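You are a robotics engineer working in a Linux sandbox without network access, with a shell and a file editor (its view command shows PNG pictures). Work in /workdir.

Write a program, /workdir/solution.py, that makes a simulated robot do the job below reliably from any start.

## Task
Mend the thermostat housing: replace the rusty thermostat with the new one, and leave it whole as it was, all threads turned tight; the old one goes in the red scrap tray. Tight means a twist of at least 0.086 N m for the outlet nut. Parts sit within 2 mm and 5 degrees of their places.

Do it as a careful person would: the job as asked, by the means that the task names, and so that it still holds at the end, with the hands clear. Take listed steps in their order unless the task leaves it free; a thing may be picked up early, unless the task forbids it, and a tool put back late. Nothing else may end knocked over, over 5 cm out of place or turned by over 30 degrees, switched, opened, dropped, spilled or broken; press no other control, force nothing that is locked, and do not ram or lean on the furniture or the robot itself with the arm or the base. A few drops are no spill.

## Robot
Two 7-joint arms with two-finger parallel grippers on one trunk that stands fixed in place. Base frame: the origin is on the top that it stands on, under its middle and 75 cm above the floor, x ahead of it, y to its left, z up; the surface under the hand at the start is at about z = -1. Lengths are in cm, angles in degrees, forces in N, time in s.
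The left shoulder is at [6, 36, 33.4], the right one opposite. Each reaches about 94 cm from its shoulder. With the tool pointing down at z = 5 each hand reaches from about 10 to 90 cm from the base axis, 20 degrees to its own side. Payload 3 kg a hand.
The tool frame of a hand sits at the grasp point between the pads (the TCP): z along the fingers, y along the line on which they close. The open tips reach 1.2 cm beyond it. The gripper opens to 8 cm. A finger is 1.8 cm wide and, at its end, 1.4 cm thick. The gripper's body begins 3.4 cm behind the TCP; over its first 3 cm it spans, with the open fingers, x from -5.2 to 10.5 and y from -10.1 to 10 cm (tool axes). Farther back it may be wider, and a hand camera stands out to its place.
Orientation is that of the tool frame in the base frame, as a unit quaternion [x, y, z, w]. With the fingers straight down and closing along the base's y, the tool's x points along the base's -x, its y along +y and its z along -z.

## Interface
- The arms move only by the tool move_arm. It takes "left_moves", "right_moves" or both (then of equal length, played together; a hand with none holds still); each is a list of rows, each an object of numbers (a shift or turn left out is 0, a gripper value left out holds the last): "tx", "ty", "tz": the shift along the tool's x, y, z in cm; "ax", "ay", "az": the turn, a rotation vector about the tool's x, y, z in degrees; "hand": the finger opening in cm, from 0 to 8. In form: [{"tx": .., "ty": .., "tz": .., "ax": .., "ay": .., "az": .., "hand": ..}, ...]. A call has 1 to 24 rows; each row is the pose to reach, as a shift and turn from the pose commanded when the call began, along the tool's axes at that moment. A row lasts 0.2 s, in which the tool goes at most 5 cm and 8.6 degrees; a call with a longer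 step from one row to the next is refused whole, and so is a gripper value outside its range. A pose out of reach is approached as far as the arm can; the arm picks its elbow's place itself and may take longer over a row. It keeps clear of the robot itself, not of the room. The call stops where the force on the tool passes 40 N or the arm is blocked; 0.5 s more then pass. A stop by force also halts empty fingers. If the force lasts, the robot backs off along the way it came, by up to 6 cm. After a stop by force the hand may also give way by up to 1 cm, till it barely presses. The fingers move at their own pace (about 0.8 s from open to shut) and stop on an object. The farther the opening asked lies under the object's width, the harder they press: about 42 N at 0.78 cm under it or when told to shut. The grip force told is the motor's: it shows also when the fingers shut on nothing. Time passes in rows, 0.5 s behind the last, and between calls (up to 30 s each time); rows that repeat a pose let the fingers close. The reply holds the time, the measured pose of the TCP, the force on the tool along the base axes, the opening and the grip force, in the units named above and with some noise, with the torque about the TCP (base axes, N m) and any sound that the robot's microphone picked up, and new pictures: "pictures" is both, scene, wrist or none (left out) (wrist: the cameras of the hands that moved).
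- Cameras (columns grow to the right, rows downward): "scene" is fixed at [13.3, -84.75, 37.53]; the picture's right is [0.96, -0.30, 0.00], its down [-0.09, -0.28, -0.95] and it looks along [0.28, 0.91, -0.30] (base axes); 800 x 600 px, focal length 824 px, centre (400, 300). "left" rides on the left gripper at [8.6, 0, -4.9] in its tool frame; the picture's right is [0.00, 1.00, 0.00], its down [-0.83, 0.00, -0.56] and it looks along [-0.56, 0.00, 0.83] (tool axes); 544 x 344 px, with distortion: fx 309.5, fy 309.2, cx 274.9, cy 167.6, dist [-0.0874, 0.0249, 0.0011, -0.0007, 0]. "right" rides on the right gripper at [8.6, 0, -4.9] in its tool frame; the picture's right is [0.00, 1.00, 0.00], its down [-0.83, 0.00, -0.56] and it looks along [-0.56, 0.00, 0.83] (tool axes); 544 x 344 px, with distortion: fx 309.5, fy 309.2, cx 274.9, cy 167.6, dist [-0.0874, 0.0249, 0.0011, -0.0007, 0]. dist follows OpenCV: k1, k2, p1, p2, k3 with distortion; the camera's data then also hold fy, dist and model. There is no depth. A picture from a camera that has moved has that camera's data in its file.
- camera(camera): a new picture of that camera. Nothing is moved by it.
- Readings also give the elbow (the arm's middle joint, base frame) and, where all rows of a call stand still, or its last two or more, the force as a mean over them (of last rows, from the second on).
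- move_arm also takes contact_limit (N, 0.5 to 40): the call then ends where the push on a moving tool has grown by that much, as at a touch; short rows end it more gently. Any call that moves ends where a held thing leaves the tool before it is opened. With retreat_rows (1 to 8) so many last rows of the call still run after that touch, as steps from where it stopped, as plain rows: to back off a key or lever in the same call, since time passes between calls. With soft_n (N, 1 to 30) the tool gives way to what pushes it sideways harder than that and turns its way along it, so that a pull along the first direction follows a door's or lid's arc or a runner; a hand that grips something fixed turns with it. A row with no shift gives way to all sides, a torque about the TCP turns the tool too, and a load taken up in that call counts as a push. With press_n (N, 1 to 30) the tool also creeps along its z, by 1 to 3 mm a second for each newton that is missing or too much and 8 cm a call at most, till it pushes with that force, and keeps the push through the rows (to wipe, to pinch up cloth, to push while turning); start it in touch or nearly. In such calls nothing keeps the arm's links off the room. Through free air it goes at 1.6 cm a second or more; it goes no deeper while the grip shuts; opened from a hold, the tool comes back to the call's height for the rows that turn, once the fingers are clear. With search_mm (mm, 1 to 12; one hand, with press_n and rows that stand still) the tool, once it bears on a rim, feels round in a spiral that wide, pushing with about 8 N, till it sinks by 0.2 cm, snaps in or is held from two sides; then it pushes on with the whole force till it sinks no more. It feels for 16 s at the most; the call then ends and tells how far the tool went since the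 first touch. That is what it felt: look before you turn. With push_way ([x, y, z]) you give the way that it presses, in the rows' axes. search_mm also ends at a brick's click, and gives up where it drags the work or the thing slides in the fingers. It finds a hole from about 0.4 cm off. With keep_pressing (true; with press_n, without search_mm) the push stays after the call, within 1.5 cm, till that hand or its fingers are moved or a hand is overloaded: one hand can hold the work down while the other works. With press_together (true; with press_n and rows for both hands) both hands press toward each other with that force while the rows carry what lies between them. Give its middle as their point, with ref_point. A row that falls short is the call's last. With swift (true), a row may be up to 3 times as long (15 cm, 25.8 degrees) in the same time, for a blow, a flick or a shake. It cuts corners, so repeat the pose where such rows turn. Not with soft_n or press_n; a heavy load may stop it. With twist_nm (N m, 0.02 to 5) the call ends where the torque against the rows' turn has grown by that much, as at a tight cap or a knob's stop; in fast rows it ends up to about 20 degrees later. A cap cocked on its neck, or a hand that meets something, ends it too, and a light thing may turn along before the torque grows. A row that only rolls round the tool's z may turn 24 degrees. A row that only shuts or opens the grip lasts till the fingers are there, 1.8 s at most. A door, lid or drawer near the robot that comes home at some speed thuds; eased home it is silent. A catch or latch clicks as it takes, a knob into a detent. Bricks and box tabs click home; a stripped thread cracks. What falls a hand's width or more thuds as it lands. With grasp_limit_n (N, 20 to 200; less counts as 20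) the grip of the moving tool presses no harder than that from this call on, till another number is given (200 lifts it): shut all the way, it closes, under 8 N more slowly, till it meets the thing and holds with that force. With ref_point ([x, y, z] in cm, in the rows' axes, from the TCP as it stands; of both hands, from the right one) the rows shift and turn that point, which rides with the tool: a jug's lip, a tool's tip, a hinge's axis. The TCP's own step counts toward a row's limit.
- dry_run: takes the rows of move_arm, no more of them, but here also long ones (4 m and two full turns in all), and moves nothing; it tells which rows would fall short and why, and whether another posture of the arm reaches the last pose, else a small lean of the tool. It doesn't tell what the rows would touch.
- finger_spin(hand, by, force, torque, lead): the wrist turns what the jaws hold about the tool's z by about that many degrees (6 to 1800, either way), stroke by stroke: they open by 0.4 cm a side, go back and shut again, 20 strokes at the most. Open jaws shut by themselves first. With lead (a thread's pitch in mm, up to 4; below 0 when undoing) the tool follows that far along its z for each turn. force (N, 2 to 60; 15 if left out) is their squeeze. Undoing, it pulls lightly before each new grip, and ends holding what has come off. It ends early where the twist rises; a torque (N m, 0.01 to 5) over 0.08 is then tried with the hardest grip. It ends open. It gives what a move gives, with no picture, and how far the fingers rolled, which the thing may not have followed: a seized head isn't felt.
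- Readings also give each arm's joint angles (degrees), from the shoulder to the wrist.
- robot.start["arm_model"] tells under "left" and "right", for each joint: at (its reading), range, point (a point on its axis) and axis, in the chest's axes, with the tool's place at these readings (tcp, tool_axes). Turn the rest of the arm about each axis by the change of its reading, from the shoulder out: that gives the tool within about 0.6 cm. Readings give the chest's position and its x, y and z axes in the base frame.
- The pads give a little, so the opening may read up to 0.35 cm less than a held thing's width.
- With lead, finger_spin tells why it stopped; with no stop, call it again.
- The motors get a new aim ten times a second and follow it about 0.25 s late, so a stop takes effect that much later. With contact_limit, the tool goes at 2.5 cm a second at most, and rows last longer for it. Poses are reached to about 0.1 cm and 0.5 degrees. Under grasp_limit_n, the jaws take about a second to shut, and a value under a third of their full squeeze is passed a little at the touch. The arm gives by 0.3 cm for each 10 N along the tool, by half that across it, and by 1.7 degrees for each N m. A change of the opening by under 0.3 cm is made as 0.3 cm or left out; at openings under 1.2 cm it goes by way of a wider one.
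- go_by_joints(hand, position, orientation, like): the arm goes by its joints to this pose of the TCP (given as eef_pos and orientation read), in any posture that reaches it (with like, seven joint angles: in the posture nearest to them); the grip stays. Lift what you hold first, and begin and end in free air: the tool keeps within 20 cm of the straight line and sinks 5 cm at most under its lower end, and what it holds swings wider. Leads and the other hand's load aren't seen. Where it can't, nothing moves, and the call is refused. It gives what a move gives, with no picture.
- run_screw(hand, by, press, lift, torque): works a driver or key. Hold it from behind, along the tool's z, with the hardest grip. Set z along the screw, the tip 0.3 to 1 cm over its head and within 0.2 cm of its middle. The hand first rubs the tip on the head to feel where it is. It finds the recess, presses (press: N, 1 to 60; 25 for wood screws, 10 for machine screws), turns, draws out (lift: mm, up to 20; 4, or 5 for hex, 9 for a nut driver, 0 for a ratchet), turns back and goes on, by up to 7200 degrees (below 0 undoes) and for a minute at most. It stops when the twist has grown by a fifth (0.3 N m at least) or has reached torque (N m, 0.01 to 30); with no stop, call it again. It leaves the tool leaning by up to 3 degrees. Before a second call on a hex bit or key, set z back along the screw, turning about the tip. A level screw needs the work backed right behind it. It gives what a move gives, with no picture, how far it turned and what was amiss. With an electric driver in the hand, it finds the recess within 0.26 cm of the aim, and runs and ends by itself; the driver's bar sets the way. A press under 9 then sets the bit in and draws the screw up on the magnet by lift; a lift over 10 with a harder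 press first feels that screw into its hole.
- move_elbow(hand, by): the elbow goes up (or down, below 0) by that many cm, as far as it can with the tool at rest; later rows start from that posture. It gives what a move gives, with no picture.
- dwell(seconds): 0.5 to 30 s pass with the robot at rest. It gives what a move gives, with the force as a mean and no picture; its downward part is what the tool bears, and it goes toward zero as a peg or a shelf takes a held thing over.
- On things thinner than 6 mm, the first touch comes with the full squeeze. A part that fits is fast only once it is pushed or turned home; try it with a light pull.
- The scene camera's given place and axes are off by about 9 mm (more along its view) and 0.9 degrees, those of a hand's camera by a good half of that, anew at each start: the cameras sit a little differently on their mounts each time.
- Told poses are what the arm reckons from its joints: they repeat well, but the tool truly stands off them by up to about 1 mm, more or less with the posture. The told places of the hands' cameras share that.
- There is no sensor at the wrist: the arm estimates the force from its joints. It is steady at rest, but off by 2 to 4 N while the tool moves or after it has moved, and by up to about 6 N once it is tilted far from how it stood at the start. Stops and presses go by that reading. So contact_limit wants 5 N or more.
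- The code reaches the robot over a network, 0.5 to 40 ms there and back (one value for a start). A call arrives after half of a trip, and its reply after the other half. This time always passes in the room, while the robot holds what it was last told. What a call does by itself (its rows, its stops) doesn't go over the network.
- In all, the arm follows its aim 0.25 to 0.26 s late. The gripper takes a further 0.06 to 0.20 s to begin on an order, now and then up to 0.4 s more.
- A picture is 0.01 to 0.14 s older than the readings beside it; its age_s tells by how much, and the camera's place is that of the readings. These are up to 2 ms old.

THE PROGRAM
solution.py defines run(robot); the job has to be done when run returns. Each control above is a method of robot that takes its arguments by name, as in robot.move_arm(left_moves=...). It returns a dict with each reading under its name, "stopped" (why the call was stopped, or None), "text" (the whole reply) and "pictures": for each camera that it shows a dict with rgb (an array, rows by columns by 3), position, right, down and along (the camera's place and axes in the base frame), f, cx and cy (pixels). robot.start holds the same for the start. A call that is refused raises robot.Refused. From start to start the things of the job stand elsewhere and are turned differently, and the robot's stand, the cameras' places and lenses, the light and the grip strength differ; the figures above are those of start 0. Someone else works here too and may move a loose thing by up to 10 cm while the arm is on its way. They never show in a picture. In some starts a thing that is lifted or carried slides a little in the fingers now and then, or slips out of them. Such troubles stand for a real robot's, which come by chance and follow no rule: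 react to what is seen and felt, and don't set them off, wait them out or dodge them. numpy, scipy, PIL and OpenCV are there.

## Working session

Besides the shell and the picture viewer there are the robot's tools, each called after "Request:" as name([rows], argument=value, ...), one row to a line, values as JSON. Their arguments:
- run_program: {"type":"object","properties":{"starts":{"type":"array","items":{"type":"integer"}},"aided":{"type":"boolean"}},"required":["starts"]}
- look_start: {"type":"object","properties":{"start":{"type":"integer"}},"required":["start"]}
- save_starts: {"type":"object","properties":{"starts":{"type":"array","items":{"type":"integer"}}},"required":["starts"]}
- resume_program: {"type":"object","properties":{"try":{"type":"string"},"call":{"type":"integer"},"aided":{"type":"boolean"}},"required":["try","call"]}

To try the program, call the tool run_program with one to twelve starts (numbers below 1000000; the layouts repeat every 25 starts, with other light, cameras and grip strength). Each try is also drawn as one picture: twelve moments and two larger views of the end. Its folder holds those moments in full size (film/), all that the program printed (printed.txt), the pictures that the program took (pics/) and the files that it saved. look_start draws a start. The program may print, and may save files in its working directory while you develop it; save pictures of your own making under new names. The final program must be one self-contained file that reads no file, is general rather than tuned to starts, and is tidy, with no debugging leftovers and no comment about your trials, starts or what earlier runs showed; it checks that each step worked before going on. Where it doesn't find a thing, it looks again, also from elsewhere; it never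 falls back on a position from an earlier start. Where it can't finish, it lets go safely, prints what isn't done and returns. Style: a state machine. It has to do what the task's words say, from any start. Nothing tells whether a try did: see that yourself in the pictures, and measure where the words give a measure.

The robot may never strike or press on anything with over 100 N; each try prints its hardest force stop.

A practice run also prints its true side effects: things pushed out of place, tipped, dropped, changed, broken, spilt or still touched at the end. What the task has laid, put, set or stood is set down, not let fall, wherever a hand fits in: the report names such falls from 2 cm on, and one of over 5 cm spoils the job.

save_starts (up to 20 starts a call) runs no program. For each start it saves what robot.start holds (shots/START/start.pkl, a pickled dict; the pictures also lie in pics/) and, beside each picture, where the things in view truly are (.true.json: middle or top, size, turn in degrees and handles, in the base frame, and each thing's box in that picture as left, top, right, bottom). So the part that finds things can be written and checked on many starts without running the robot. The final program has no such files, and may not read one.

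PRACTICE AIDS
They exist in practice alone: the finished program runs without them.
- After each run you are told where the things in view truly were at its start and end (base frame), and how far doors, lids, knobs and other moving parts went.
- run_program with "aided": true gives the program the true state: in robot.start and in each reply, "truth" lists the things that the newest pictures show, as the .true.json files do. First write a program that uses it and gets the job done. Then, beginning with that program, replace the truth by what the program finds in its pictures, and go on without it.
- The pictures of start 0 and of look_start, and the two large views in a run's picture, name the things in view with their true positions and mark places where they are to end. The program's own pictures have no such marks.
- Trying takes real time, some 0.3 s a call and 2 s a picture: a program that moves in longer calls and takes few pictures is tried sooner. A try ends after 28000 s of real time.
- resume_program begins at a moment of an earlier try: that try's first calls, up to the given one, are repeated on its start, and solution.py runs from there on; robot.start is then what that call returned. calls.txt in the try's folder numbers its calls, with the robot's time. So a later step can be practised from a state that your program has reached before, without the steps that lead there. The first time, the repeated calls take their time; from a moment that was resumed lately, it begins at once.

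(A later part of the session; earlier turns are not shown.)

```bash
cd /workdir && sed -n 830,1210p solution.py
```

```text
HUB = np.array([26.0, 0.0, 24.0])
TABLE_CELLS = np.stack(np.meshgrid(np.arange(-40.0, 80), np.arange(-65.0, 66), indexing='ij'), -1)
WALL_MARGIN, EDGE_MARGIN, SKIRT, OVER_ALL = 1.5, 6.0, 12.0, 35.0
# Each time that no hand gets at a thing, this much more room is left round it and the fingers pass this much closer.
ELBOW_ROOM, DARING = 4.0, 0.2
# What a way costs: beginning it afresh, changing arms for it, a way that is hard to go, and one that cannot be gone.
FRESH_START, CHANGE_OF_ARMS, AWKWARD, HOPELESS = 5.0, 15.0, 20.0, 100.0
BATCH = 64
# Which pose of a way stands above the task's first one.
ABOVE = 5
NEAR_VIEW, FAR_VIEW = (6, 10, 15, 22), (22, 32)
# The yaws from which the right hand looks at a place, in the order in which they are tried.
VIEW_SIDES = np.array([50, 130, 210, 290, 170, 90, 350])


def detours(straight, place):
    """Other crossings for a load: round a place, and high over everything."""
    skirting, high = straight.copy(), straight[:, [0, 0, 2, 4, 4]]
    leave, arrive = bearing(straight[:, [0, 4], :3] - place).T
    skirting[:, 1:4, :2] = place[:2] + SKIRT * heading(np.linspace(leave, leave + wrap(arrive - leave), 3, axis=1))
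    high[:, 1:4, 2] = OVER_ALL
    return [skirting, high]


def routes(start, tasks, heights, skirted):
    """Ways from a pose through each task's poses: up, across and down, turning either way.

    They lead across straight, by the hub, or on a detour that avoids the skirted thing, if there is one.
    """
    options = []
    short_turn = wrap(tasks[:, 0, 3] - start[3])
    for turn in (short_turn, short_turn - np.copysign(360, short_turn)):
        work = tasks.copy()
        work[..., 3] += (start[3] + turn - tasks[:, 0, 3])[:, None]
        first = np.tile(start, (len(tasks), 1, 1))
        straight = np.linspace(first[:, 0], work[:, 0], 5, axis=1)
        straight[..., 2] = np.maximum(straight[..., 2], heights[:, None])
        by_hub = straight[:, [0, 0, 2, 4, 4]]
        by_hub[:, 1:4, :3] = HUB
        crossings = [straight, by_hub] + (detours(straight, skirted.place) if skirted else [])
        options += [np.concatenate([first, across, work], 1) for across in crossings]
    return np.stack(options)


def shortfall(margins, least, wanted):
    """The cost of the narrowest margin along each way."""
    margin = margins.min(1)
    return HOPELESS * (margin < least) + AWKWARD * np.clip((wanted - margin) / (wanted - least), 0, 2) ** 2


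def view_tasks(place, yaws, heights):
    """Poses from which the hand camera shows a place."""
    return np.array([[[*(place[:2] - heading(yaw) * (slope * (height + 5) - 8.6)), place[2] + height, yaw, 0]]
                     for height in heights for slope in (0.6, 0.85) for yaw in yaws])


class Bench:
    """The things on the table, and the arms that move among them."""

    def __init__(self, robot, work, others):
        self.robot, self.work, self.things = robot, work, [work, *others]
        self.workplace = Thing('workplace', work.solids)
        self.arms = [Arm(robot, side) for side in SIDES]
        self.arm = None
        self.table, self.bare, self.edges, self.wall = -0.5, None, None, None
        self.held, self.hold, self.origins = None, None, []
        self.homes, self.lost, self.bumps = {}, [], []
        self.hemmed_in, self.balks, self.layings = set(), Counter(), 0

    def other(self, arm):
        return self.arms[1 - self.arms.index(arm)]

    def host(self, part):
        """The thing that bears a part, or the part itself."""
        return next((thing for thing in self.things if part in thing.parts), part)

    def frame(self, part):
        host = self.host(part)
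        return part.frame if host is part else host.frame @ host.parts[part]

    def around(self, thing):
        return [other for other in [*self.things, self.held] if other not in (thing, None)]

    def stands(self, thing):
        """Whether a thing stands upright on the bare table."""
        upright = thing.lean < 15 and abs(thing.place[2] - self.table) < 0.3
        return upright and not any(other.covers(thing) for other in self.things)

    def detach(self, part):
        """A part is no longer where it was: in the hand, on a host or on the table."""
        host = self.host(part)
        part.frame = self.frame(part)
        self.hemmed_in.discard(part)
        if part is self.held:
            part.frame, self.held = self.arm.frame @ self.hold, None
        elif host is part:
            self.things.remove(part)
        else:
            host.bear({other: frame for other, frame in host.parts.items() if other is not part})

    def miss(self, part):
        """Note that a part has to be searched for."""
        self.detach(part)
        self.lost.append(part)

    def lose(self, part, why):
        """Miss a part. Returns the trouble to raise."""
        self.miss(part)
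        return Trouble(f'the {part.name} {why}')

    def crossing_heights(self, start, ends):
        """How high the tool has to go so that its load and its body pass over what stands near each straight way."""
        hang, width = 2.5, 9.0
        if self.held:
            load = carried(self.arm.frame @ self.hold, self.held.corners) - self.arm.position
            span = np.linalg.norm(load[:, :2], axis=1).max()
            hang, width = 1.0 - load[:, 2].min() + span * (1 if self.held.lean > 15 else 0.12), span + 3.5
        ways = np.linspace(start[:3], ends[:, :3], 24) * (1, 1, 0) + (0, 0, self.table + 2)
        heights = np.full(len(ends), self.table + hang + 0.5)
        for thing in self.things:
            if not thing.tall:
                distance = thing.distance(ways).min(0)
                heights = np.maximum(heights, thing.top + np.select([distance < width, distance < 15], [hang, 0], -99))
        return heights

    def crowding(self, arm, poses, track, other_joints, opening, spare):
        """What it costs that an arm comes near the robot, the room or the things along each of its tracks."""
        own, centres = self_clearance(track, arm.side, other_joints)
        fingers = np.array([(0, side * (opening / 2 + y), z) for side in (-1, 1) for y, z in FINGER_BALLS])
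        from_wall = -(centres[..., :2] @ self.wall[:2] + self.wall[2]) - WALL_MARGIN
        room = (np.minimum(centres[..., 2] - self.table, from_wall) - ARM_BALLS[:, 4]).min(-1)
        centres = np.concatenate([centres, riding(poses, fingers)], 2)
        radii = np.r_[ARM_BALLS[:, 4], [FINGER_RADIUS - DARING * self.balks[spare]] * len(fingers)]
        for thing in self.things:
            if thing is not spare:
                room = np.minimum(room, (thing.distance(centres, 3.0) - radii).min(-1))
        return shortfall(own, 0.5, 6) + shortfall(room, 0.3, 3)

    def risk(self, ways):
        """What it costs to carry a load close by a tall thing, or high up, over things or near the table's edge."""
        poses = np.linspace(ways[:, :ABOVE], ways[:, 1:ABOVE + 1], 8)
        below, rim = poses[..., :3] * (1, 1, 0) + (0, 0, self.table), riding(poses, carried(self.hold, self.held.rim))
        over = np.any([thing.distance(below) < 0.5 for thing in self.things], 0)
        over |= self.overhang(below).max(-1) > -EDGE_MARGIN
        grazing = np.any([thing.distance(rim).min(-1) < 1.5 for thing in self.things if thing.tall], 0)
        lengths = np.linalg.norm(below[-1] - below[0], axis=2)
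        return (ways[:, :, 2].max(1) - ways[:, -1, 2]) / 2 + ((over + 5.0 * grazing).mean(0) * lengths).sum(1)

    def rate(self, arm, tasks, opening=3.0, spare=None, afresh=True):
        """The best way for an arm through each task, and what it costs. The spare thing is meant to be touched."""
        if len(tasks) > BATCH:
            halves = [self.rate(arm, half, opening, spare, afresh) for half in np.array_split(tasks, 2)]
            return [np.concatenate(results) for results in zip(*halves)]
        joints, others = (READY, ASIDE) if afresh else (arm.joints, self.other(arm).joints)
        start = pose_of(link_frames(READY, arm.side)[7]) if afresh else arm.pose
        options = routes(start, tasks, self.crossing_heights(start, tasks[:, 0]), self.held and self.work)
        ways = options.reshape(-1, *options.shape[2:])
        poses = np.linspace(ways[:, :-1], ways[:, 1:], 5, axis=2)[:, :, 1:].reshape(len(ways), -1, 5)
        poses, track, short = (values[:, 3:] for values in (poses, *roll_out(joints, poses, arm.side)))
        play = np.minimum(track - JOINT_LOW, JOINT_HIGH - track).min(-1)
        length = abs(np.diff(ways, axis=1)).sum(1) @ (2, 2, 2, 1, 2)
        costs = shortfall(play, 1.5, 12) + HOPELESS * (short.max(1) > 1) + length / 100
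        possible = costs < HOPELESS
        costs[possible] += self.crowding(arm, poses[possible], track[possible], others, opening, spare)
        if self.held:
            costs += self.risk(ways)
        for place in self.bumps:
            costs += 2 * AWKWARD * (np.linalg.norm(ways[:, ABOVE, :3] - place, axis=1) < 4)
        costs = costs.reshape(len(options), -1)
        return costs.min(0), options[costs.argmin(0), range(len(tasks))]

    def approach(self, tasks, opening=None, spare=None, extra=lambda arm: 0.0, limit=HOPELESS):
        """Bring a hand above the first pose of the easiest task. Returns which task that is."""
        @cache
        def rated(arm, afresh):
            costs, ways = self.rate(arm, np.array(tasks), opening or self.arm.gap + 1, spare, afresh)
            return costs + extra(arm), ways

        options = [(self.arm, False, 0), (self.arm, True, FRESH_START)]
        options += [] if self.held else [(self.other(self.arm), True, CHANGE_OF_ARMS)]
        if rated(self.arm, False)[0].min() > FRESH_START:
            options.sort(key=lambda option: rated(*option[:2])[0].min() + option[2])
        for arm, afresh, _ in options[:1] + [option for option in options[1:] if option[1]]:
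            costs, ways = rated(arm, afresh)
            if afresh and costs.min() < limit:
                self.take_up(arm)
                rated.cache_clear()
                costs, ways = rated(arm, False)
            for index in np.argsort(costs)[:24]:
                if costs[index] < limit and arm.reaches(ways[index][1:]):
                    self.travel(ways[index], None if self.held else opening)
                    return index
        raise OutOfReach('no hand gets there')

    def travel(self, way, opening):
        """Go up and across. After a bump all ways are gone more slowly, and those to the same place are shunned."""
        step = (2.0 if self.held else 3.0) / (1 + len(self.bumps))
        try:
            self.arm.move(way[1], step=step)
            self.arm.move(*way[2:ABOVE + 1], opening=opening, step=step)
        except Bump:
            self.bumps.append(way[ABOVE, :3])
            raise

    def withdraw(self):
        """Lift the working hand clear of everything, into the posture from which it begins."""
        arm = self.arm
        ready = pose_of(link_frames(READY, arm.side)[7])
        _, (way,) = self.rate(arm, np.array([[ready]]), afresh=False)
        arm.strive(way[1], step=2.5)
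        arm.play(subdivide(way[1:], 3.0, 7.5))
        with suppress(self.robot.Refused):
            arm.take_posture(READY)

    def take_up(self, arm):
        """Let this arm work, with the other one out of its way."""
        way_in = SWING[-2::-1] if self.arm else [READY]
        if self.arm:
            self.withdraw()
        if arm is not self.arm:
            self.arm = None
            for joints in SWING[1:]:
                self.other(arm).take_posture(joints)
            for joints in way_in:
                arm.take_posture(joints)
            self.arm = arm

    def look(self, arm=None):
        arm = arm or self.arm
        other = self.other(arm)
        body = MAST_CAPSULES + placed_capsules(arm.joints, arm.side, 3) + placed_capsules(other.joints, other.side)
        picture = Picture(self.robot.camera(camera=arm.side)['pictures'][arm.side], arm, body)
        if self.held:
            self.held.frame = arm.frame @ self.hold
            picture.hide_thing(self.held)
        return picture

    def views(self, place, heights, spare=None):
        """Pictures of a place from up to three sides, each with empty jaws at another opening."""
        arm, openings, taken = self.arm, (7.0, 4.0, 1.5), []
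        for side in -arm.sign * VIEW_SIDES:
            yaws = [yaw for yaw in side + np.arange(-30, 31, 15) if all(abs(wrap(yaw - other)) > 30 for other in taken)]
            if yaws and len(taken) < len(openings):
                tasks, opening = view_tasks(place, yaws, heights), openings[len(taken)]
                prices = tasks[:, 0, 2] - tasks[0, 0, 2] + abs(tasks[:, 0, 3] - side) / 15
                with suppress(OutOfReach):
                    self.approach(tasks, opening, spare, lambda other: prices + HOPELESS * (other is not arm))
                    arm.jaws(0 if self.held else opening)
                    taken.append(arm.pose[3])
                    yield self.look()

    def sees(self, thing, *pictures):
        """Bring a thing's frame up to date from pictures. Returns whether they show it."""
        before, others = thing.frame, self.around(thing)
        rise = 0.0 if self.arm.calibrated else 1.0
        seen = align(pictures, thing, others, (0.7, 0.7, rise, 0, 0, 5)) > 0.45
        if not seen:
            frames = [frame_at(before[:3, 3], yaw) @ frame_at(-before[:3, 3]) @ before
                      for yaw in np.arange(0, thing.period, 10) - thing.period // 20 * 10]
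            seen = (spot(pictures, thing, frames, (18, 18), others, 8, rise) > 0.25
                    and align(pictures, thing, others, (0.7, 0.7, rise, 0, 0, 5)) > 0.5)
        thing.frame = frame_at((0, 0, before[2, 3] - thing.place[2])) @ thing.frame if seen else before
        return seen

    def guesses(self, thing):
        """Places on the table at which to look for a thing: where it was, then ever farther from there."""
        places = np.array([(*place, self.table) for place in [thing.place[:2], *product((12, 30), (-35, 0, 35))]])
        return places[np.argsort(np.linalg.norm(places - thing.place, axis=1))]

    def find(self, thing):
        """Look for a thing, from elsewhere if need be. Returns whether it was in view where it was thought to be."""
        place = thing.place
        if self.sees(thing, self.look()):
            return np.linalg.norm(thing.place - place) < 1.5
        if not any(self.sees(thing, picture) for picture in self.views(place, FAR_VIEW)):
            raise self.lose(thing, 'is not to be seen')
        return False

    def search(self, thing, hint):
        """Look all over the table for a lost thing, and see how it lies."""
        last = thing.frame
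        for guess in self.guesses(thing):
            pictures = list(self.views(guess, FAR_VIEW))
            thing.frame = frame_at(guess, bearing(last[:, 0]))
            if pictures and (self.sees_standing(thing, pictures) or self.traces(thing, pictures, hint)):
                alike = [thing.frame @ frame_at(0, turn) for turn in range(0, 360, thing.period)]
                thing.frame = min(alike, key=lambda frame: angle_between(frame, last))
                if self.stands(thing):
                    thing.frame = frame_at((*thing.place[:2], self.table), thing.yaw)
                self.lost.remove(thing)
                self.things.append(thing)
                return
        thing.frame = last
        raise Trouble(f'the {thing.name} is nowhere to be seen')

    def close_views(self, thing, place):
        return list(self.views(place, np.add(NEAR_VIEW, thing.radius)))

    def sees_standing(self, thing, pictures):
        """Whether a wide thing stands on the table by these pictures, and also from close by."""
        return (thing.wide and self.sees(thing, *pictures) and self.stands(thing)
                and self.sees(thing, *self.close_views(thing, thing.place) or pictures))

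    def sightings(self, part, pictures, low, high):
        """The places in a box over the table where pictures show a part's paint; the floor may have the same."""
        cells = self.cells()
        for picture, beyond in product(pictures, np.moveaxis(self.overhang(cells) > -0.5, 2, 0)):
            picture.hide(cells[beyond])
        places = likely_places(pictures, part, self.things, low, high)
        return [place for place in places if np.linalg.norm((cells[self.bare] - place)[:, :2], axis=1).min() < 2]

    def traces(self, part, pictures, hint):
        """Look closely where the pictures show a fallen part's paint, and at a hint. Returns whether it is there."""
        if part.period > 120:
            return False
        size = part.radius
        places = self.sightings(part, pictures, part.place - (22, 22, size), part.place + (22, 22, 15))
        for place in places[:1] + [hint] + places[1:3]:
            pictures = self.close_views(part, place)
            if len(pictures) > 1:
                if place is not hint:
                    place = next(iter(self.sightings(part, pictures, place - 3 * size, place + 3 * size)), place)
                if tumble(pictures, part, self.things, place, self.table) > 0.58:
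                    return True
        return False

    def calibrate(self, thing):
        """Measure the camera's mount from views round a thing; the first camera also measures the table's height."""
        arm = self.arm
        sights = [(picture, thing.place) for picture in self.views(thing.place + (0, 0, 4), (10, 14, 20, 28), thing)
                  if self.sees(thing, picture)]
        if len(sights) < 2 or np.ptp([place for _, place in sights], axis=0).max() > 1.5:
            self.find(thing)
            raise Trouble(f'the {thing.name} was not seen in one place from two sides')
        pictures, freedom = [picture for picture, _ in sights], (1, 1, not self.other(arm).calibrated, 0, 0, 5)
        if align(pictures, thing, self.around(thing), freedom, calibrate=True, reaches=(16, 10, 6, 4, 3, 2, 2)) < 0.45:
            raise Trouble(f'the views of the {thing.name} do not agree')
        arm.calibrated = True

    def set_table(self, height):
        """All the things stand on a table of this height."""
        self.table = height
        for thing in self.things:
            thing.frame = frame_at((*thing.place[:2], height), thing.yaw)
        self.workplace.frame = self.work.frame

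    def cells(self):
        return np.dstack([TABLE_CELLS, np.full(TABLE_CELLS.shape[:2], self.table)])

    def overhang(self, points):
        """How far the points lie beyond each of the table's edges."""
        return points[..., :2] @ self.edges[:, :2].T + self.edges[:, 2]

    def map_table(self, pictures, board):
        """Note which cells are table top with nothing tall on it, and the wall along its edge behind a board."""
        cells = self.cells()
        bare = [plan_view([picture], cells, ['table'])[0] > 0.5 for picture in pictures]
        covered = [thing.distance(cells) < 1.5 for thing in self.things if thing is not board]
        self.bare = ndimage.binary_opening(ndimage.binary_closing(np.any(bare + covered, 0)))
        self.edges = ConvexHull(TABLE_CELLS[self.bare]).equations
        edges = self.edges[self.edges[:, :2] @ heading(board.yaw) > 0.85]
        self.wall = edges[np.argmax(edges @ (*carried(board.frame, board.corners)[:, :2].mean(0), 1))]

    def free_places(self, thing, margin, near, count, apart):
        """Places apart from each other where a thing can stand on the table, the nearest first.

        The place where the work was last worked on is kept free for it.
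        """
        cells = self.cells()
        room = ndimage.distance_transform_edt(self.bare & (cells[..., 0] > 0))
        for other in self.around(thing) + [self.workplace] * (thing is not self.work):
            room = np.minimum(room, other.distance(cells) - ELBOW_ROOM * self.balks[other])
        cells, places = cells[room > thing.radius + margin], []
        while len(cells) and len(places) < count:
            places.append(cells[np.linalg.norm(cells[:, :2] - near[:2], axis=1).argmin()])
            cells = cells[np.linalg.norm(cells - places[-1], axis=1) > apart]
        return places


# ---------------------------------------------------------------- handling things
```

```bash
cd /workdir && sed -n 1210,1640p solution.py
```

```text
TIGHT_TWIST, WRENCH_SQUEEZE, WRENCH_PRESS = 0.086, 28, 0.45
# A nut is turned with the fingertips this much higher than it is carried, clear of its flange.
TURNING_RISE = 0.22
# The angles at which a tightening stroke pauses; it sweeps through those at which a nut comes to bear.
RUN_DOWN = (30, 20, -10, -20, -30)
# Where a part that does not go in is tried next, in steps of the play of its fit.
PECKS = np.vstack([np.zeros((2, 2)), heading(np.arange(6) * 60), 1.8 * heading(np.arange(10) * 36)])
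# How far the tool may be tilted where it reaches down between the studs.
SUNK_TILT = 15
PARKING_YAWS = range(0, 360, 60)
# How a part may have moved in the jaws: its slide along the fingers as a share of its radius, and its swivel.
SLIPS = [(0, 0), (0.09, 0), (0.18, 0), (0, -12), (0, 12), (0, -24), (0, 24), (0.18, -12), (0.18, 12)]
# The tilts of the tool with which a fallen part is stood up; close over the table only the middle ones are possible.
ROCKING = np.array([-40, -28, -22, -12, 0, 15, 30, 38, 45, 52, 60])
# A part that is let go at a greater lean than this stays lying.
TIPPING = 50

# Where a part is to go: frames to choose from and their prices, the thing that is to bear it,
# how far the tool may be tilted there, and how far it has to turn to both sides.
Goal = namedtuple('Goal', 'frames prices host tilt sweep', defaults=[0.0, None, 90, 0.0])


def swept(pose, sweep):
    """The task of taking a pose and turning by the sweep to both sides."""
    return [pose, turned(pose, -sweep), turned(pose, sweep)] if sweep else [pose]


def tip_reach(slant):
    """How far the fingertips reach beyond the TCP along a way that slants from them."""
    return abs(heading(slant)) @ (1.2, 0.9)


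def grasp_pose(part, frame, yaw, tilt=0.0):
    """The pose that grasps a part in a frame: a wide one by its top if the hand is on that side, else by its foot."""
    yaw = bearing(frame[:, 0]) + yaw
    slant = wrap(tilt - np.degrees(np.arctan2(frame[:2, 2] @ heading(yaw), frame[2, 2])))
    height = part.grip.tips + tip_reach(slant) if part.wide and abs(slant) < 90 else 0.3
    x, y, z = carried(frame, (*part.grip.beside, height))
    floor = carried(frame, part.corners)[:, 2].min()
    return np.array([x, y, max(z, floor + 0.3 + tip_reach(tilt)), yaw, tilt])


def spin_nut(arm, flats):
    """Turn the nut between the open jaws by so many flats (above 0: undo), in strokes of 30 degrees to each side."""
    poses, openings, middle, way = [], [], arm.pose, np.sign(flats)
    for _ in range(abs(flats)):
        poses += [turned(middle, way * angle) for angle in (10, -10, -30)]
        for angle in (-30, -10, 10, 30, 30):
            poses.append(turned(raised(middle, way * PITCH * (angle + 30) / 360), way * angle))
        openings += [NUT_SLACK] * 3 + [NUT_PINCH] * 4 + [NUT_SLACK]
        middle = raised(middle, way * PITCH / 6)
    stopped = arm.play(poses + [turned(middle, way * 15), middle], openings, grasp_limit_n=200)
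    if stopped:
        raise Trouble(f'the nut cannot be turned: {stopped}')


def felt_twist(arm):
    """The mean torque over a few small turns in the tightening direction; each move shifts the single readings."""
    readings = []
    for _ in range(8):
        arm.move(turned(arm.pose, -1))
        readings.append(arm.twist)
    return np.mean(readings)


def wrench_nut(arm, angles):
    """One firm stroke through the angles that also holds the housing down. Returns the twist if the nut sticks fast.

    A nut that sticks pries the jaws apart, so their squeeze limits the twist. It is read against that of open jaws.
    """
    middle, twist, first, last = arm.pose, None, angles[0], angles[-1]
    arm.move(turned(middle, first), opening=NUT_SLACK, turn=20)
    narrowest = arm.jaws(0, WRENCH_SQUEEZE)
    if narrowest < NUT_PINCH:
        raise Trouble('there is no nut between the jaws')
    arm.move(raised(arm.pose, -WRENCH_PRESS), step=0.06)
    for change in np.diff(angles):
        arm.move(turned(arm.pose, change), turn=20)
        narrowest = min(narrowest, arm.gap)
        if last < first and arm.gap > narrowest + 0.05:
            twist = felt_twist(arm)
            break
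    arm.move(raised(arm.pose, WRENCH_PRESS), opening=NUT_SLACK, step=0.12)
    if twist is None:
        arm.move(raised(middle, PITCH * (last - first) / 360), turn=20)
        return None
    arm.move(turned(middle, 8), turn=20)
    return twist - felt_twist(arm)


class Fitter(Bench):
    """Picks things up and puts them down."""

    def look(self, arm=None):
        picture = super().look(arm)
        if self.held:
            self.check_hold(picture)
        return picture

    def check_hold(self, picture):
        """See that the part is still in the jaws, and whether it has slid or swivelled there."""
        arm, part = self.arm, self.held
        if arm.gap < part.grip.width - 0.35:
            self.layings = 0
            raise self.lose(part, 'has slipped out of the fingers')
        expected = part.frame
        freedom = (0.3, 0.1, 0.3, 1, 8, 3) if part.wide else (0, 0, 0.3, 0, 0, 0)
        for slide, swivel in SLIPS if part.wide else SLIPS[:1]:
            part.frame = arm.frame @ nudge([0, 0, slide * part.radius, 0, np.radians(swivel), 0]) @ self.hold
            share = align([picture], part, self.things, freedom, arm.pose[3], reaches=(16, 10, 6, 4, 3, 2))
            if share > (0.7 if slide or swivel else 0.5):
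                if np.linalg.norm(carried(part.frame - expected, part.corners), axis=1).max() > 0.12:
                    self.hold = np.linalg.inv(arm.frame) @ part.frame
                break
        part.frame = arm.frame @ self.hold

    def reach(self, part, grips, extra, sweep=0.0, limit=HOPELESS):
        """Put the open jaws round a part, in the easiest of the grips (yaw, tilt)."""
        host = self.host(part)
        opening = part.grip.opening + 0.7 * (host.lean > 15)
        for _ in range(5):
            tasks = [swept(grasp_pose(part, self.frame(part), *grip), sweep) for grip in grips]
            self.hemmed_in.discard(host)
            try:
                index = self.approach(tasks, opening, host, extra, limit)
            except OutOfReach:
                self.hemmed_in.add(host)
                self.layings = 0
                raise
            above = carried(self.frame(part), part.corners)[:, 2].max() - tasks[index][0][2] + 1.8
            if not self.arm.calibrated:
                self.calibrate(host)
            elif self.find(host):
                self.arm.lower(raised(grasp_pose(part, self.frame(part), *grips[index]), above))
                if self.find(host):
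                    pose = grasp_pose(part, self.frame(part), *grips[index])
                    self.arm.settle(raised(pose, above), 0.08)
                    self.arm.lower(pose, step=0.3)
                    self.arm.settle(pose, 0.06)
                    return
        raise self.lose(host, 'does not stay in one place')

    def grasp(self, part):
        """Shut the jaws on a part, which draws it to their middle, and see where along the pads it lies."""
        arm = self.arm
        excess = arm.jaws(0) - part.grip.width
        if not -0.3 < excess < (0.3 if self.stands(self.host(part)) else 1.0):
            raise self.lose(part, 'is not in the jaws as it should be')
        self.detach(part)
        del self.balks[part]
        self.origins = [frame_at(part.place, arm.pose[3])] if self.stands(part) else []
        spin = (bearing(part.frame[:3, :3].T @ arm.axes[:, 1]) - 90) * part.alike_all_round
        hold = np.linalg.inv(arm.frame) @ part.frame @ frame_at(0, spin)
        if part.wide:
            hold[:3, :3] = Rotation.align_vectors(hold[:3, 2] * (1, 0, 1), hold[:3, 2])[0].as_matrix() @ hold[:3, :3]
        hold[1, 3] = -hold[1, 2] * part.corners[:, 2].max() / 2
        part.frame = arm.frame @ hold
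        if align([self.look()], part, self.things, (0.2, 0, 0, 0, 0, 0), arm.pose[3]) > 0.7:
            hold = np.linalg.inv(arm.frame) @ part.frame
        self.held, self.hold = part, hold

    def lift(self, part):
        """Take the part between the jaws and draw it gently out of what it sits in."""
        self.grasp(part)
        self.arm.move(raised(self.arm.pose, 4.0 if part.wide and not self.stands(part) else 1.0), step=0.6)
        self.look()

    def carrying_pose(self, frame):
        """The tool pose that brings the held part into a frame."""
        return pose_of(frame @ np.linalg.inv(self.hold))

    def onward(self, part, goal):
        """What it costs to bring a part to a goal: by arm, by yaw and tilt of the grip, and by frame."""
        yaws = [0] if part.alike_all_round or not goal.host else part.grip.yaws
        tilts = np.array(part.grip.tilts)
        allowed = abs(tilts) <= goal.tilt
        tasks = np.array([swept(grasp_pose(part, frame, yaw, tilt), goal.sweep)
                          for yaw, tilt, frame in product(yaws, tilts[allowed], goal.frames)])
        costs = np.full((2, len(yaws), len(tilts), len(goal.frames)), HOPELESS)
        rated = [self.rate(arm, tasks, part.grip.opening, goal.host or part)[0] for arm in self.arms]
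        costs[:, :, allowed] = np.reshape(rated, costs[:, :, allowed].shape)
        return costs + goal.prices + abs(tilts[:, None]) / (2 if goal.tilt < 90 else 5)

    def fetch(self, part, goal, bearable=HOPELESS):
        """Pick a part up in a grip that also gets it to a goal, unless that adds more to the cost than is bearable."""
        grips = np.array(list(product(part.grip.yaws, part.grip.tilts)))
        sunk = carried(self.frame(part), part.corners)[:, 2].max() < self.host(part).top - 0.5
        costs = np.array([np.resize(cost, len(grips)) for cost in self.onward(part, goal).min(3)])
        costs += HOPELESS * sunk * (abs(grips[:, 1]) > SUNK_TILT)
        self.reach(part, grips, lambda arm: costs[self.arms.index(arm)], limit=min(costs.min() + bearable, HOPELESS))
        self.lift(part)

    def parking(self, part, near, spread=3.5):
        """Frames in which a part can stand on the table: where it was taken from, and apart from everything."""
        places = self.free_places(part, 1.0 + 2.0 / part.radius, near, 28, spread + 0.7 * part.radius)
        frames = self.origins * (part is self.held) + [frame_at(*option) for option in product(places, PARKING_YAWS)]
        if not frames:
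            raise Trouble(f'there is no room for the {part.name}')
        return frames

    def stopover(self, part, goal):
        """Places on the table, priced by what it costs to take a part from there to a goal."""
        frames = self.parking(part, HUB)
        costs = self.onward(part, Goal(frames)) + self.onward(part, goal).min((1, 3), keepdims=True)
        prices = costs.min((0, 1, 2)).reshape(-1, len(PARKING_YAWS)).min(1)
        return Goal(frames, prices.repeat(len(PARKING_YAWS)))

    def shift(self, part, goal):
        """Take a part and stand it on the table."""
        self.fetch(part, goal)
        self.set_down(goal)

    def bring(self, part, goal):
        """Take a part in a grip that gets it to a goal, by way of the table if that is easier."""
        try:
            self.fetch(part, goal, AWKWARD)
        except OutOfReach:
            stopover = self.stopover(part, goal)
            with suppress(OutOfReach):
                self.fetch(part, stopover)
            if self.held:
                self.set_down(stopover)
            self.fetch(part, goal)

    def pick_up_fallen(self, part):
        """Pick a fallen part up with the tool tilted its way, so that it stands once the tool is tilted back.

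        The more often it has only been laid down again, the more that counts against an easy grip.
        """
        grips = list(product(bearing(part.frame[:, 2]) - part.yaw + np.arange(0, 360, 22.5), ROCKING))
        x, y, z = (part.frame[:3, 2] @ tool_axes([grasp_pose(part, part.frame, *grip) for grip in grips])).T
        slants, skews = np.degrees(np.arctan2(x, -z)), np.degrees(np.arctan2(abs(y), np.hypot(x, z)))
        costs = abs(slants - np.clip(slants, -22, 45)) / 2 + abs(slants) / 10 + skews / 2
        if part.wide:
            from_top_only = part.lean < 120 and not any(part.grip.beside)
            costs += HOPELESS * ((skews > 25) | from_top_only & (abs(slants) > 88))
        self.reach(part, grips, lambda arm: (costs - costs.min()) * min(1 + self.layings, 3))
        self.lift(part)

    def hover(self, host, seats, height, sweep=0.0):
        """Bring the held part to a height over one of the seats on a host, best the first. Returns that seat."""
        for _ in range(4):
            tasks = [swept(self.carrying_pose(host.frame @ seat), sweep) for seat in seats]
            seat = seats[self.approach(tasks, None, host, lambda arm: 4.0 * (np.arange(len(seats)) > 0))]
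            if self.find(host):
                self.arm.move(raised(self.carrying_pose(host.frame @ seat), height), step=1.0)
                if self.find(host):
                    return seat
        raise Trouble(f'the {host.name} does not stay in one place')

    def sinks_to(self, pose):
        """Lower the held part a little beyond a pose. Returns whether nothing held it up before that."""
        self.arm.go(raised(pose, -0.12), step=0.1)
        return self.arm.position[2] < pose[2] + 0.18

    def lower(self, frame):
        """Lower the held part the last bit, till it stands in a frame."""
        if not any(self.sinks_to(self.carrying_pose(frame)) for _ in range(2)):
            if self.arm.position[2] > self.carrying_pose(frame)[2] + 0.5:
                raise Trouble(f'the {self.held.name} does not come down')

    def let_go(self, frame, host=None):
        """The held part now stands in a frame, by itself or relative to a host."""
        part, self.held = self.held, None
        if host:
            host.bear({**host.parts, part: frame})
        else:
            part.frame = frame
            self.things.append(part)

    def release(self, frame, host=None):
        arm, opening = self.arm, self.held.grip.opening
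        self.let_go(frame, host)
        arm.move(raised(arm.pose, 0.1))
        arm.jaws(opening)
        arm.move(raised(arm.pose, 3.5), step=1.0)

    def set_down(self, goal):
        """Put the held part on the table, in the easiest of a goal's frames."""
        part, tasks = self.held, [[self.carrying_pose(frame)] for frame in goal.frames]
        frame = goal.frames[self.approach(tasks, part.grip.opening, extra=lambda arm: goal.prices)]
        self.check_bare(frame[:3, 3], self.look())
        self.arm.lower(raised(self.carrying_pose(frame), 0.6))
        self.look()
        self.lower(frame)
        self.release(frame)
        self.layings = 0 if self.stands(part) else self.layings + 1
        if self.layings:
            raise self.lose(part, 'was put down askew')
        self.find(part)

    def check_bare(self, place, picture):
        """See that nothing unknown stands where the held part is to go."""
        for thing in self.things:
            picture.hide_thing(thing)
        picture.clear = cv2.erode(picture.clear, np.ones((15, 15)))
        cells = self.cells()
        taken = (plan_view([picture], cells, ['table'])[0] < 0.05) & self.bare
        if np.sum(taken & (np.linalg.norm(cells - place, axis=2) < self.held.radius + 2)) > self.held.radius:
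            self.bare, self.origins = self.bare & ~taken, []
            raise Trouble(f'something stands where the {self.held.name} was to go')

    def stance(self, tilt):
        """The frame of the held part over the origin, with the tool at a tilt and as low as a table lets it come."""
        frame = np.eye(4)
        frame[:3] = tool_axes((0, 0, 0, 0, tilt)) @ self.hold[:3]
        lowest = min(carried(frame, self.held.corners)[:, 2].min(), -0.15 - tip_reach(tilt))
        frame[:3, 3] = 0, 0, frame[2, 3] - lowest
        return frame

    def park(self):
        """Put the held part on a free piece of the table: upright, or else lying so that it can be stood up next."""
        part, slant = self.held, self.carrying_pose(np.eye(4))[4]
        tilts = [slant] if abs(slant) < 20 else [np.clip(slant, ROCKING[0], ROCKING[-1]), -22, 15, 45]
        places = self.parking(part, (self.arm.position + HUB) / 2, 3.5 if abs(slant) < 20 else 5.0)
        frames = np.concatenate([places @ self.stance(tilt) for tilt in tilts])
        leans = np.degrees(np.arccos(np.clip(frames[:, 2, 2], -1, 1)))
        prices, lying = np.interp(leans, (0, TIPPING, 100, 180), (0, TIPPING, TIPPING, 170)), leans > TIPPING
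        if lying.any():
            regrips = [[(*frame[:2, 3], self.table + 2, bearing(frame[:, 2]), 40)] for frame in frames[lying]]
            prices[lying] += np.interp(self.rate(self.arm, np.array(regrips))[0], (0, 60, 230), (0, 30, 45))
        try:
            self.set_down(Goal(frames, prices - prices.min()))
        except OutOfReach:
            self.set_down(Goal(frames, prices / 5))

    def insert(self, host, seats, depth, play, sweep=0.0):
        """Push the held part home into one of the seats on a host. Returns that seat."""
        seat = self.hover(host, seats, depth + 0.4, sweep)
        for peck in PECKS:
            pose = self.carrying_pose(host.frame @ seat) + (*play * peck, 0, 0, 0)
            self.arm.settle(raised(pose, depth + 0.15), play / 3)
            if all(self.sinks_to(raised(pose, height)) for height in (depth - 0.5, 0) if height >= 0):
                self.look()
                return seat
            self.arm.move(raised(pose, depth + 0.4), step=0.4)
            if not self.find(host):
                break
        raise Trouble(f'the {self.held.name} does not go into its place')

    def sits(self, part, picture):
        """Whether a picture shows a part where it belongs on its host."""
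        host = self.host(part)
        if not self.sees(host, picture):
            return False
        part.frame = seat = self.frame(part)
        hiding = [Thing(other.name, other.solids, self.frame(other)) for other in host.parts if other is not part]
        share = align([picture], part, hiding, (0.3, 0.3, 0.3, 4, 4, 4) if part.wide else (0, 0, 0.3, 0, 0, 4))
        off = np.linalg.norm(carried(part.frame - seat, part.corners.mean(0)))
        return share > 0.4 and off < 0.2 and part.lean < 3.5

    def finds_seated(self, part, host, seat):
        """Whether a part that was lost over its seat on a host has dropped into it, as two close views must show."""
        last, place = part.frame, carried(host.frame, seat[:3, 3])
        if np.linalg.norm((place - part.place)[:2]) > 4:
            return False
        host.bear({**host.parts, part: seat})
        try:
            seated = sum(self.sits(part, picture) for picture in self.close_views(part, place)) >= 2
        finally:
            self.detach(part)
            part.frame = last
        if seated:
            self.lost.remove(part)
            host.bear({**host.parts, part: seat})
        return seated

    def is_threaded(self, host):
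        """Whether the gripped nut is on its thread: it resists a short pull, or a longer one tips its host."""
        arm = self.arm
        pose, bearing_down = arm.pose, arm.force[2]
        arm.move(raised(pose, 0.35), step=0.12)
        threaded = bearing_down - arm.force[2] > 3.5
        if not threaded:
            arm.move(raised(pose, 1.0), step=0.2)
            tipped = Thing(host.name, host.solids, host.frame)
            align([self.look()], tipped, self.around(host), (0.3, 0.3, 0.5, 5, 5, 3), reaches=(24, 16, 10, 6, 4, 3))
            threaded = carried(tipped.frame, within(host.frame, pose[:3]))[2] > pose[2] + 0.4
        arm.move(pose, step=0.12)
        return threaded

    def check_still(self, host):
        """See that a host has not turned along with a nut."""
        before = host.frame
        if not self.sees(host, self.look()) or angle_between(before, host.frame) > 8:
            self.homes.setdefault(host, before)
            raise Trouble(f'the {host.name} turns along with a nut')

    def note_turn(self, nut, flats):
        host = self.host(nut)
        frame = host.parts[nut].copy()
        frame[2, 3] = max(frame[2, 3] + flats * PITCH / 6, NUT_SEAT)
        host.bear({**host.parts, nut: frame})
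        self.check_still(host)

    def screw(self, nut, flats):
        """Run the nut between the open jaws up (above 0) or down its stud."""
        for count in np.diff(np.linspace(0, flats, 2 + abs(flats) // 12).round().astype(int)):
            spin_nut(self.arm, count)
            self.note_turn(nut, count)

    def tighten(self, nut):
        """Turn the nut between the open jaws down firmly till it is tight. Returns the twist that it has borne."""
        beginnings = []
        for _ in range(27):
            twist = wrench_nut(self.arm, range(beginnings.pop(), -40, -10) if beginnings else RUN_DOWN)
            self.note_turn(nut, -1)
            if twist is not None and twist > 1.25 * TIGHT_TWIST:
                return twist
            if twist is not None:
                # The jaws may have shut on the nut's corners, where they have no purchase.
                beginnings = beginnings or [30, -10, 10]
        raise Trouble('a nut does not get tight')

    def free_hand(self):
        """Put down what the hand holds, or let go of what it touches, and lift it clear."""
        arm = self.arm
        arm.strive(arm.pose, opening=0 if self.held else min(arm.gap + 0.7, 8), grasp_limit_n=200)
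        if self.held:
            self.look()
            self.park()
        else:
            arm.strive(raised(arm.pose, np.clip(HUB[2] - arm.pose[2], 0, 4)), step=1.0)

    def lay_down(self):
        """Lower what the hand still holds onto whatever is under it, and let go."""
        if self.held:
            self.arm.go(raised(self.arm.pose, self.table - self.arm.pose[2]), step=0.5, contact_limit=8)
            self.release(self.arm.frame @ self.hold)
```

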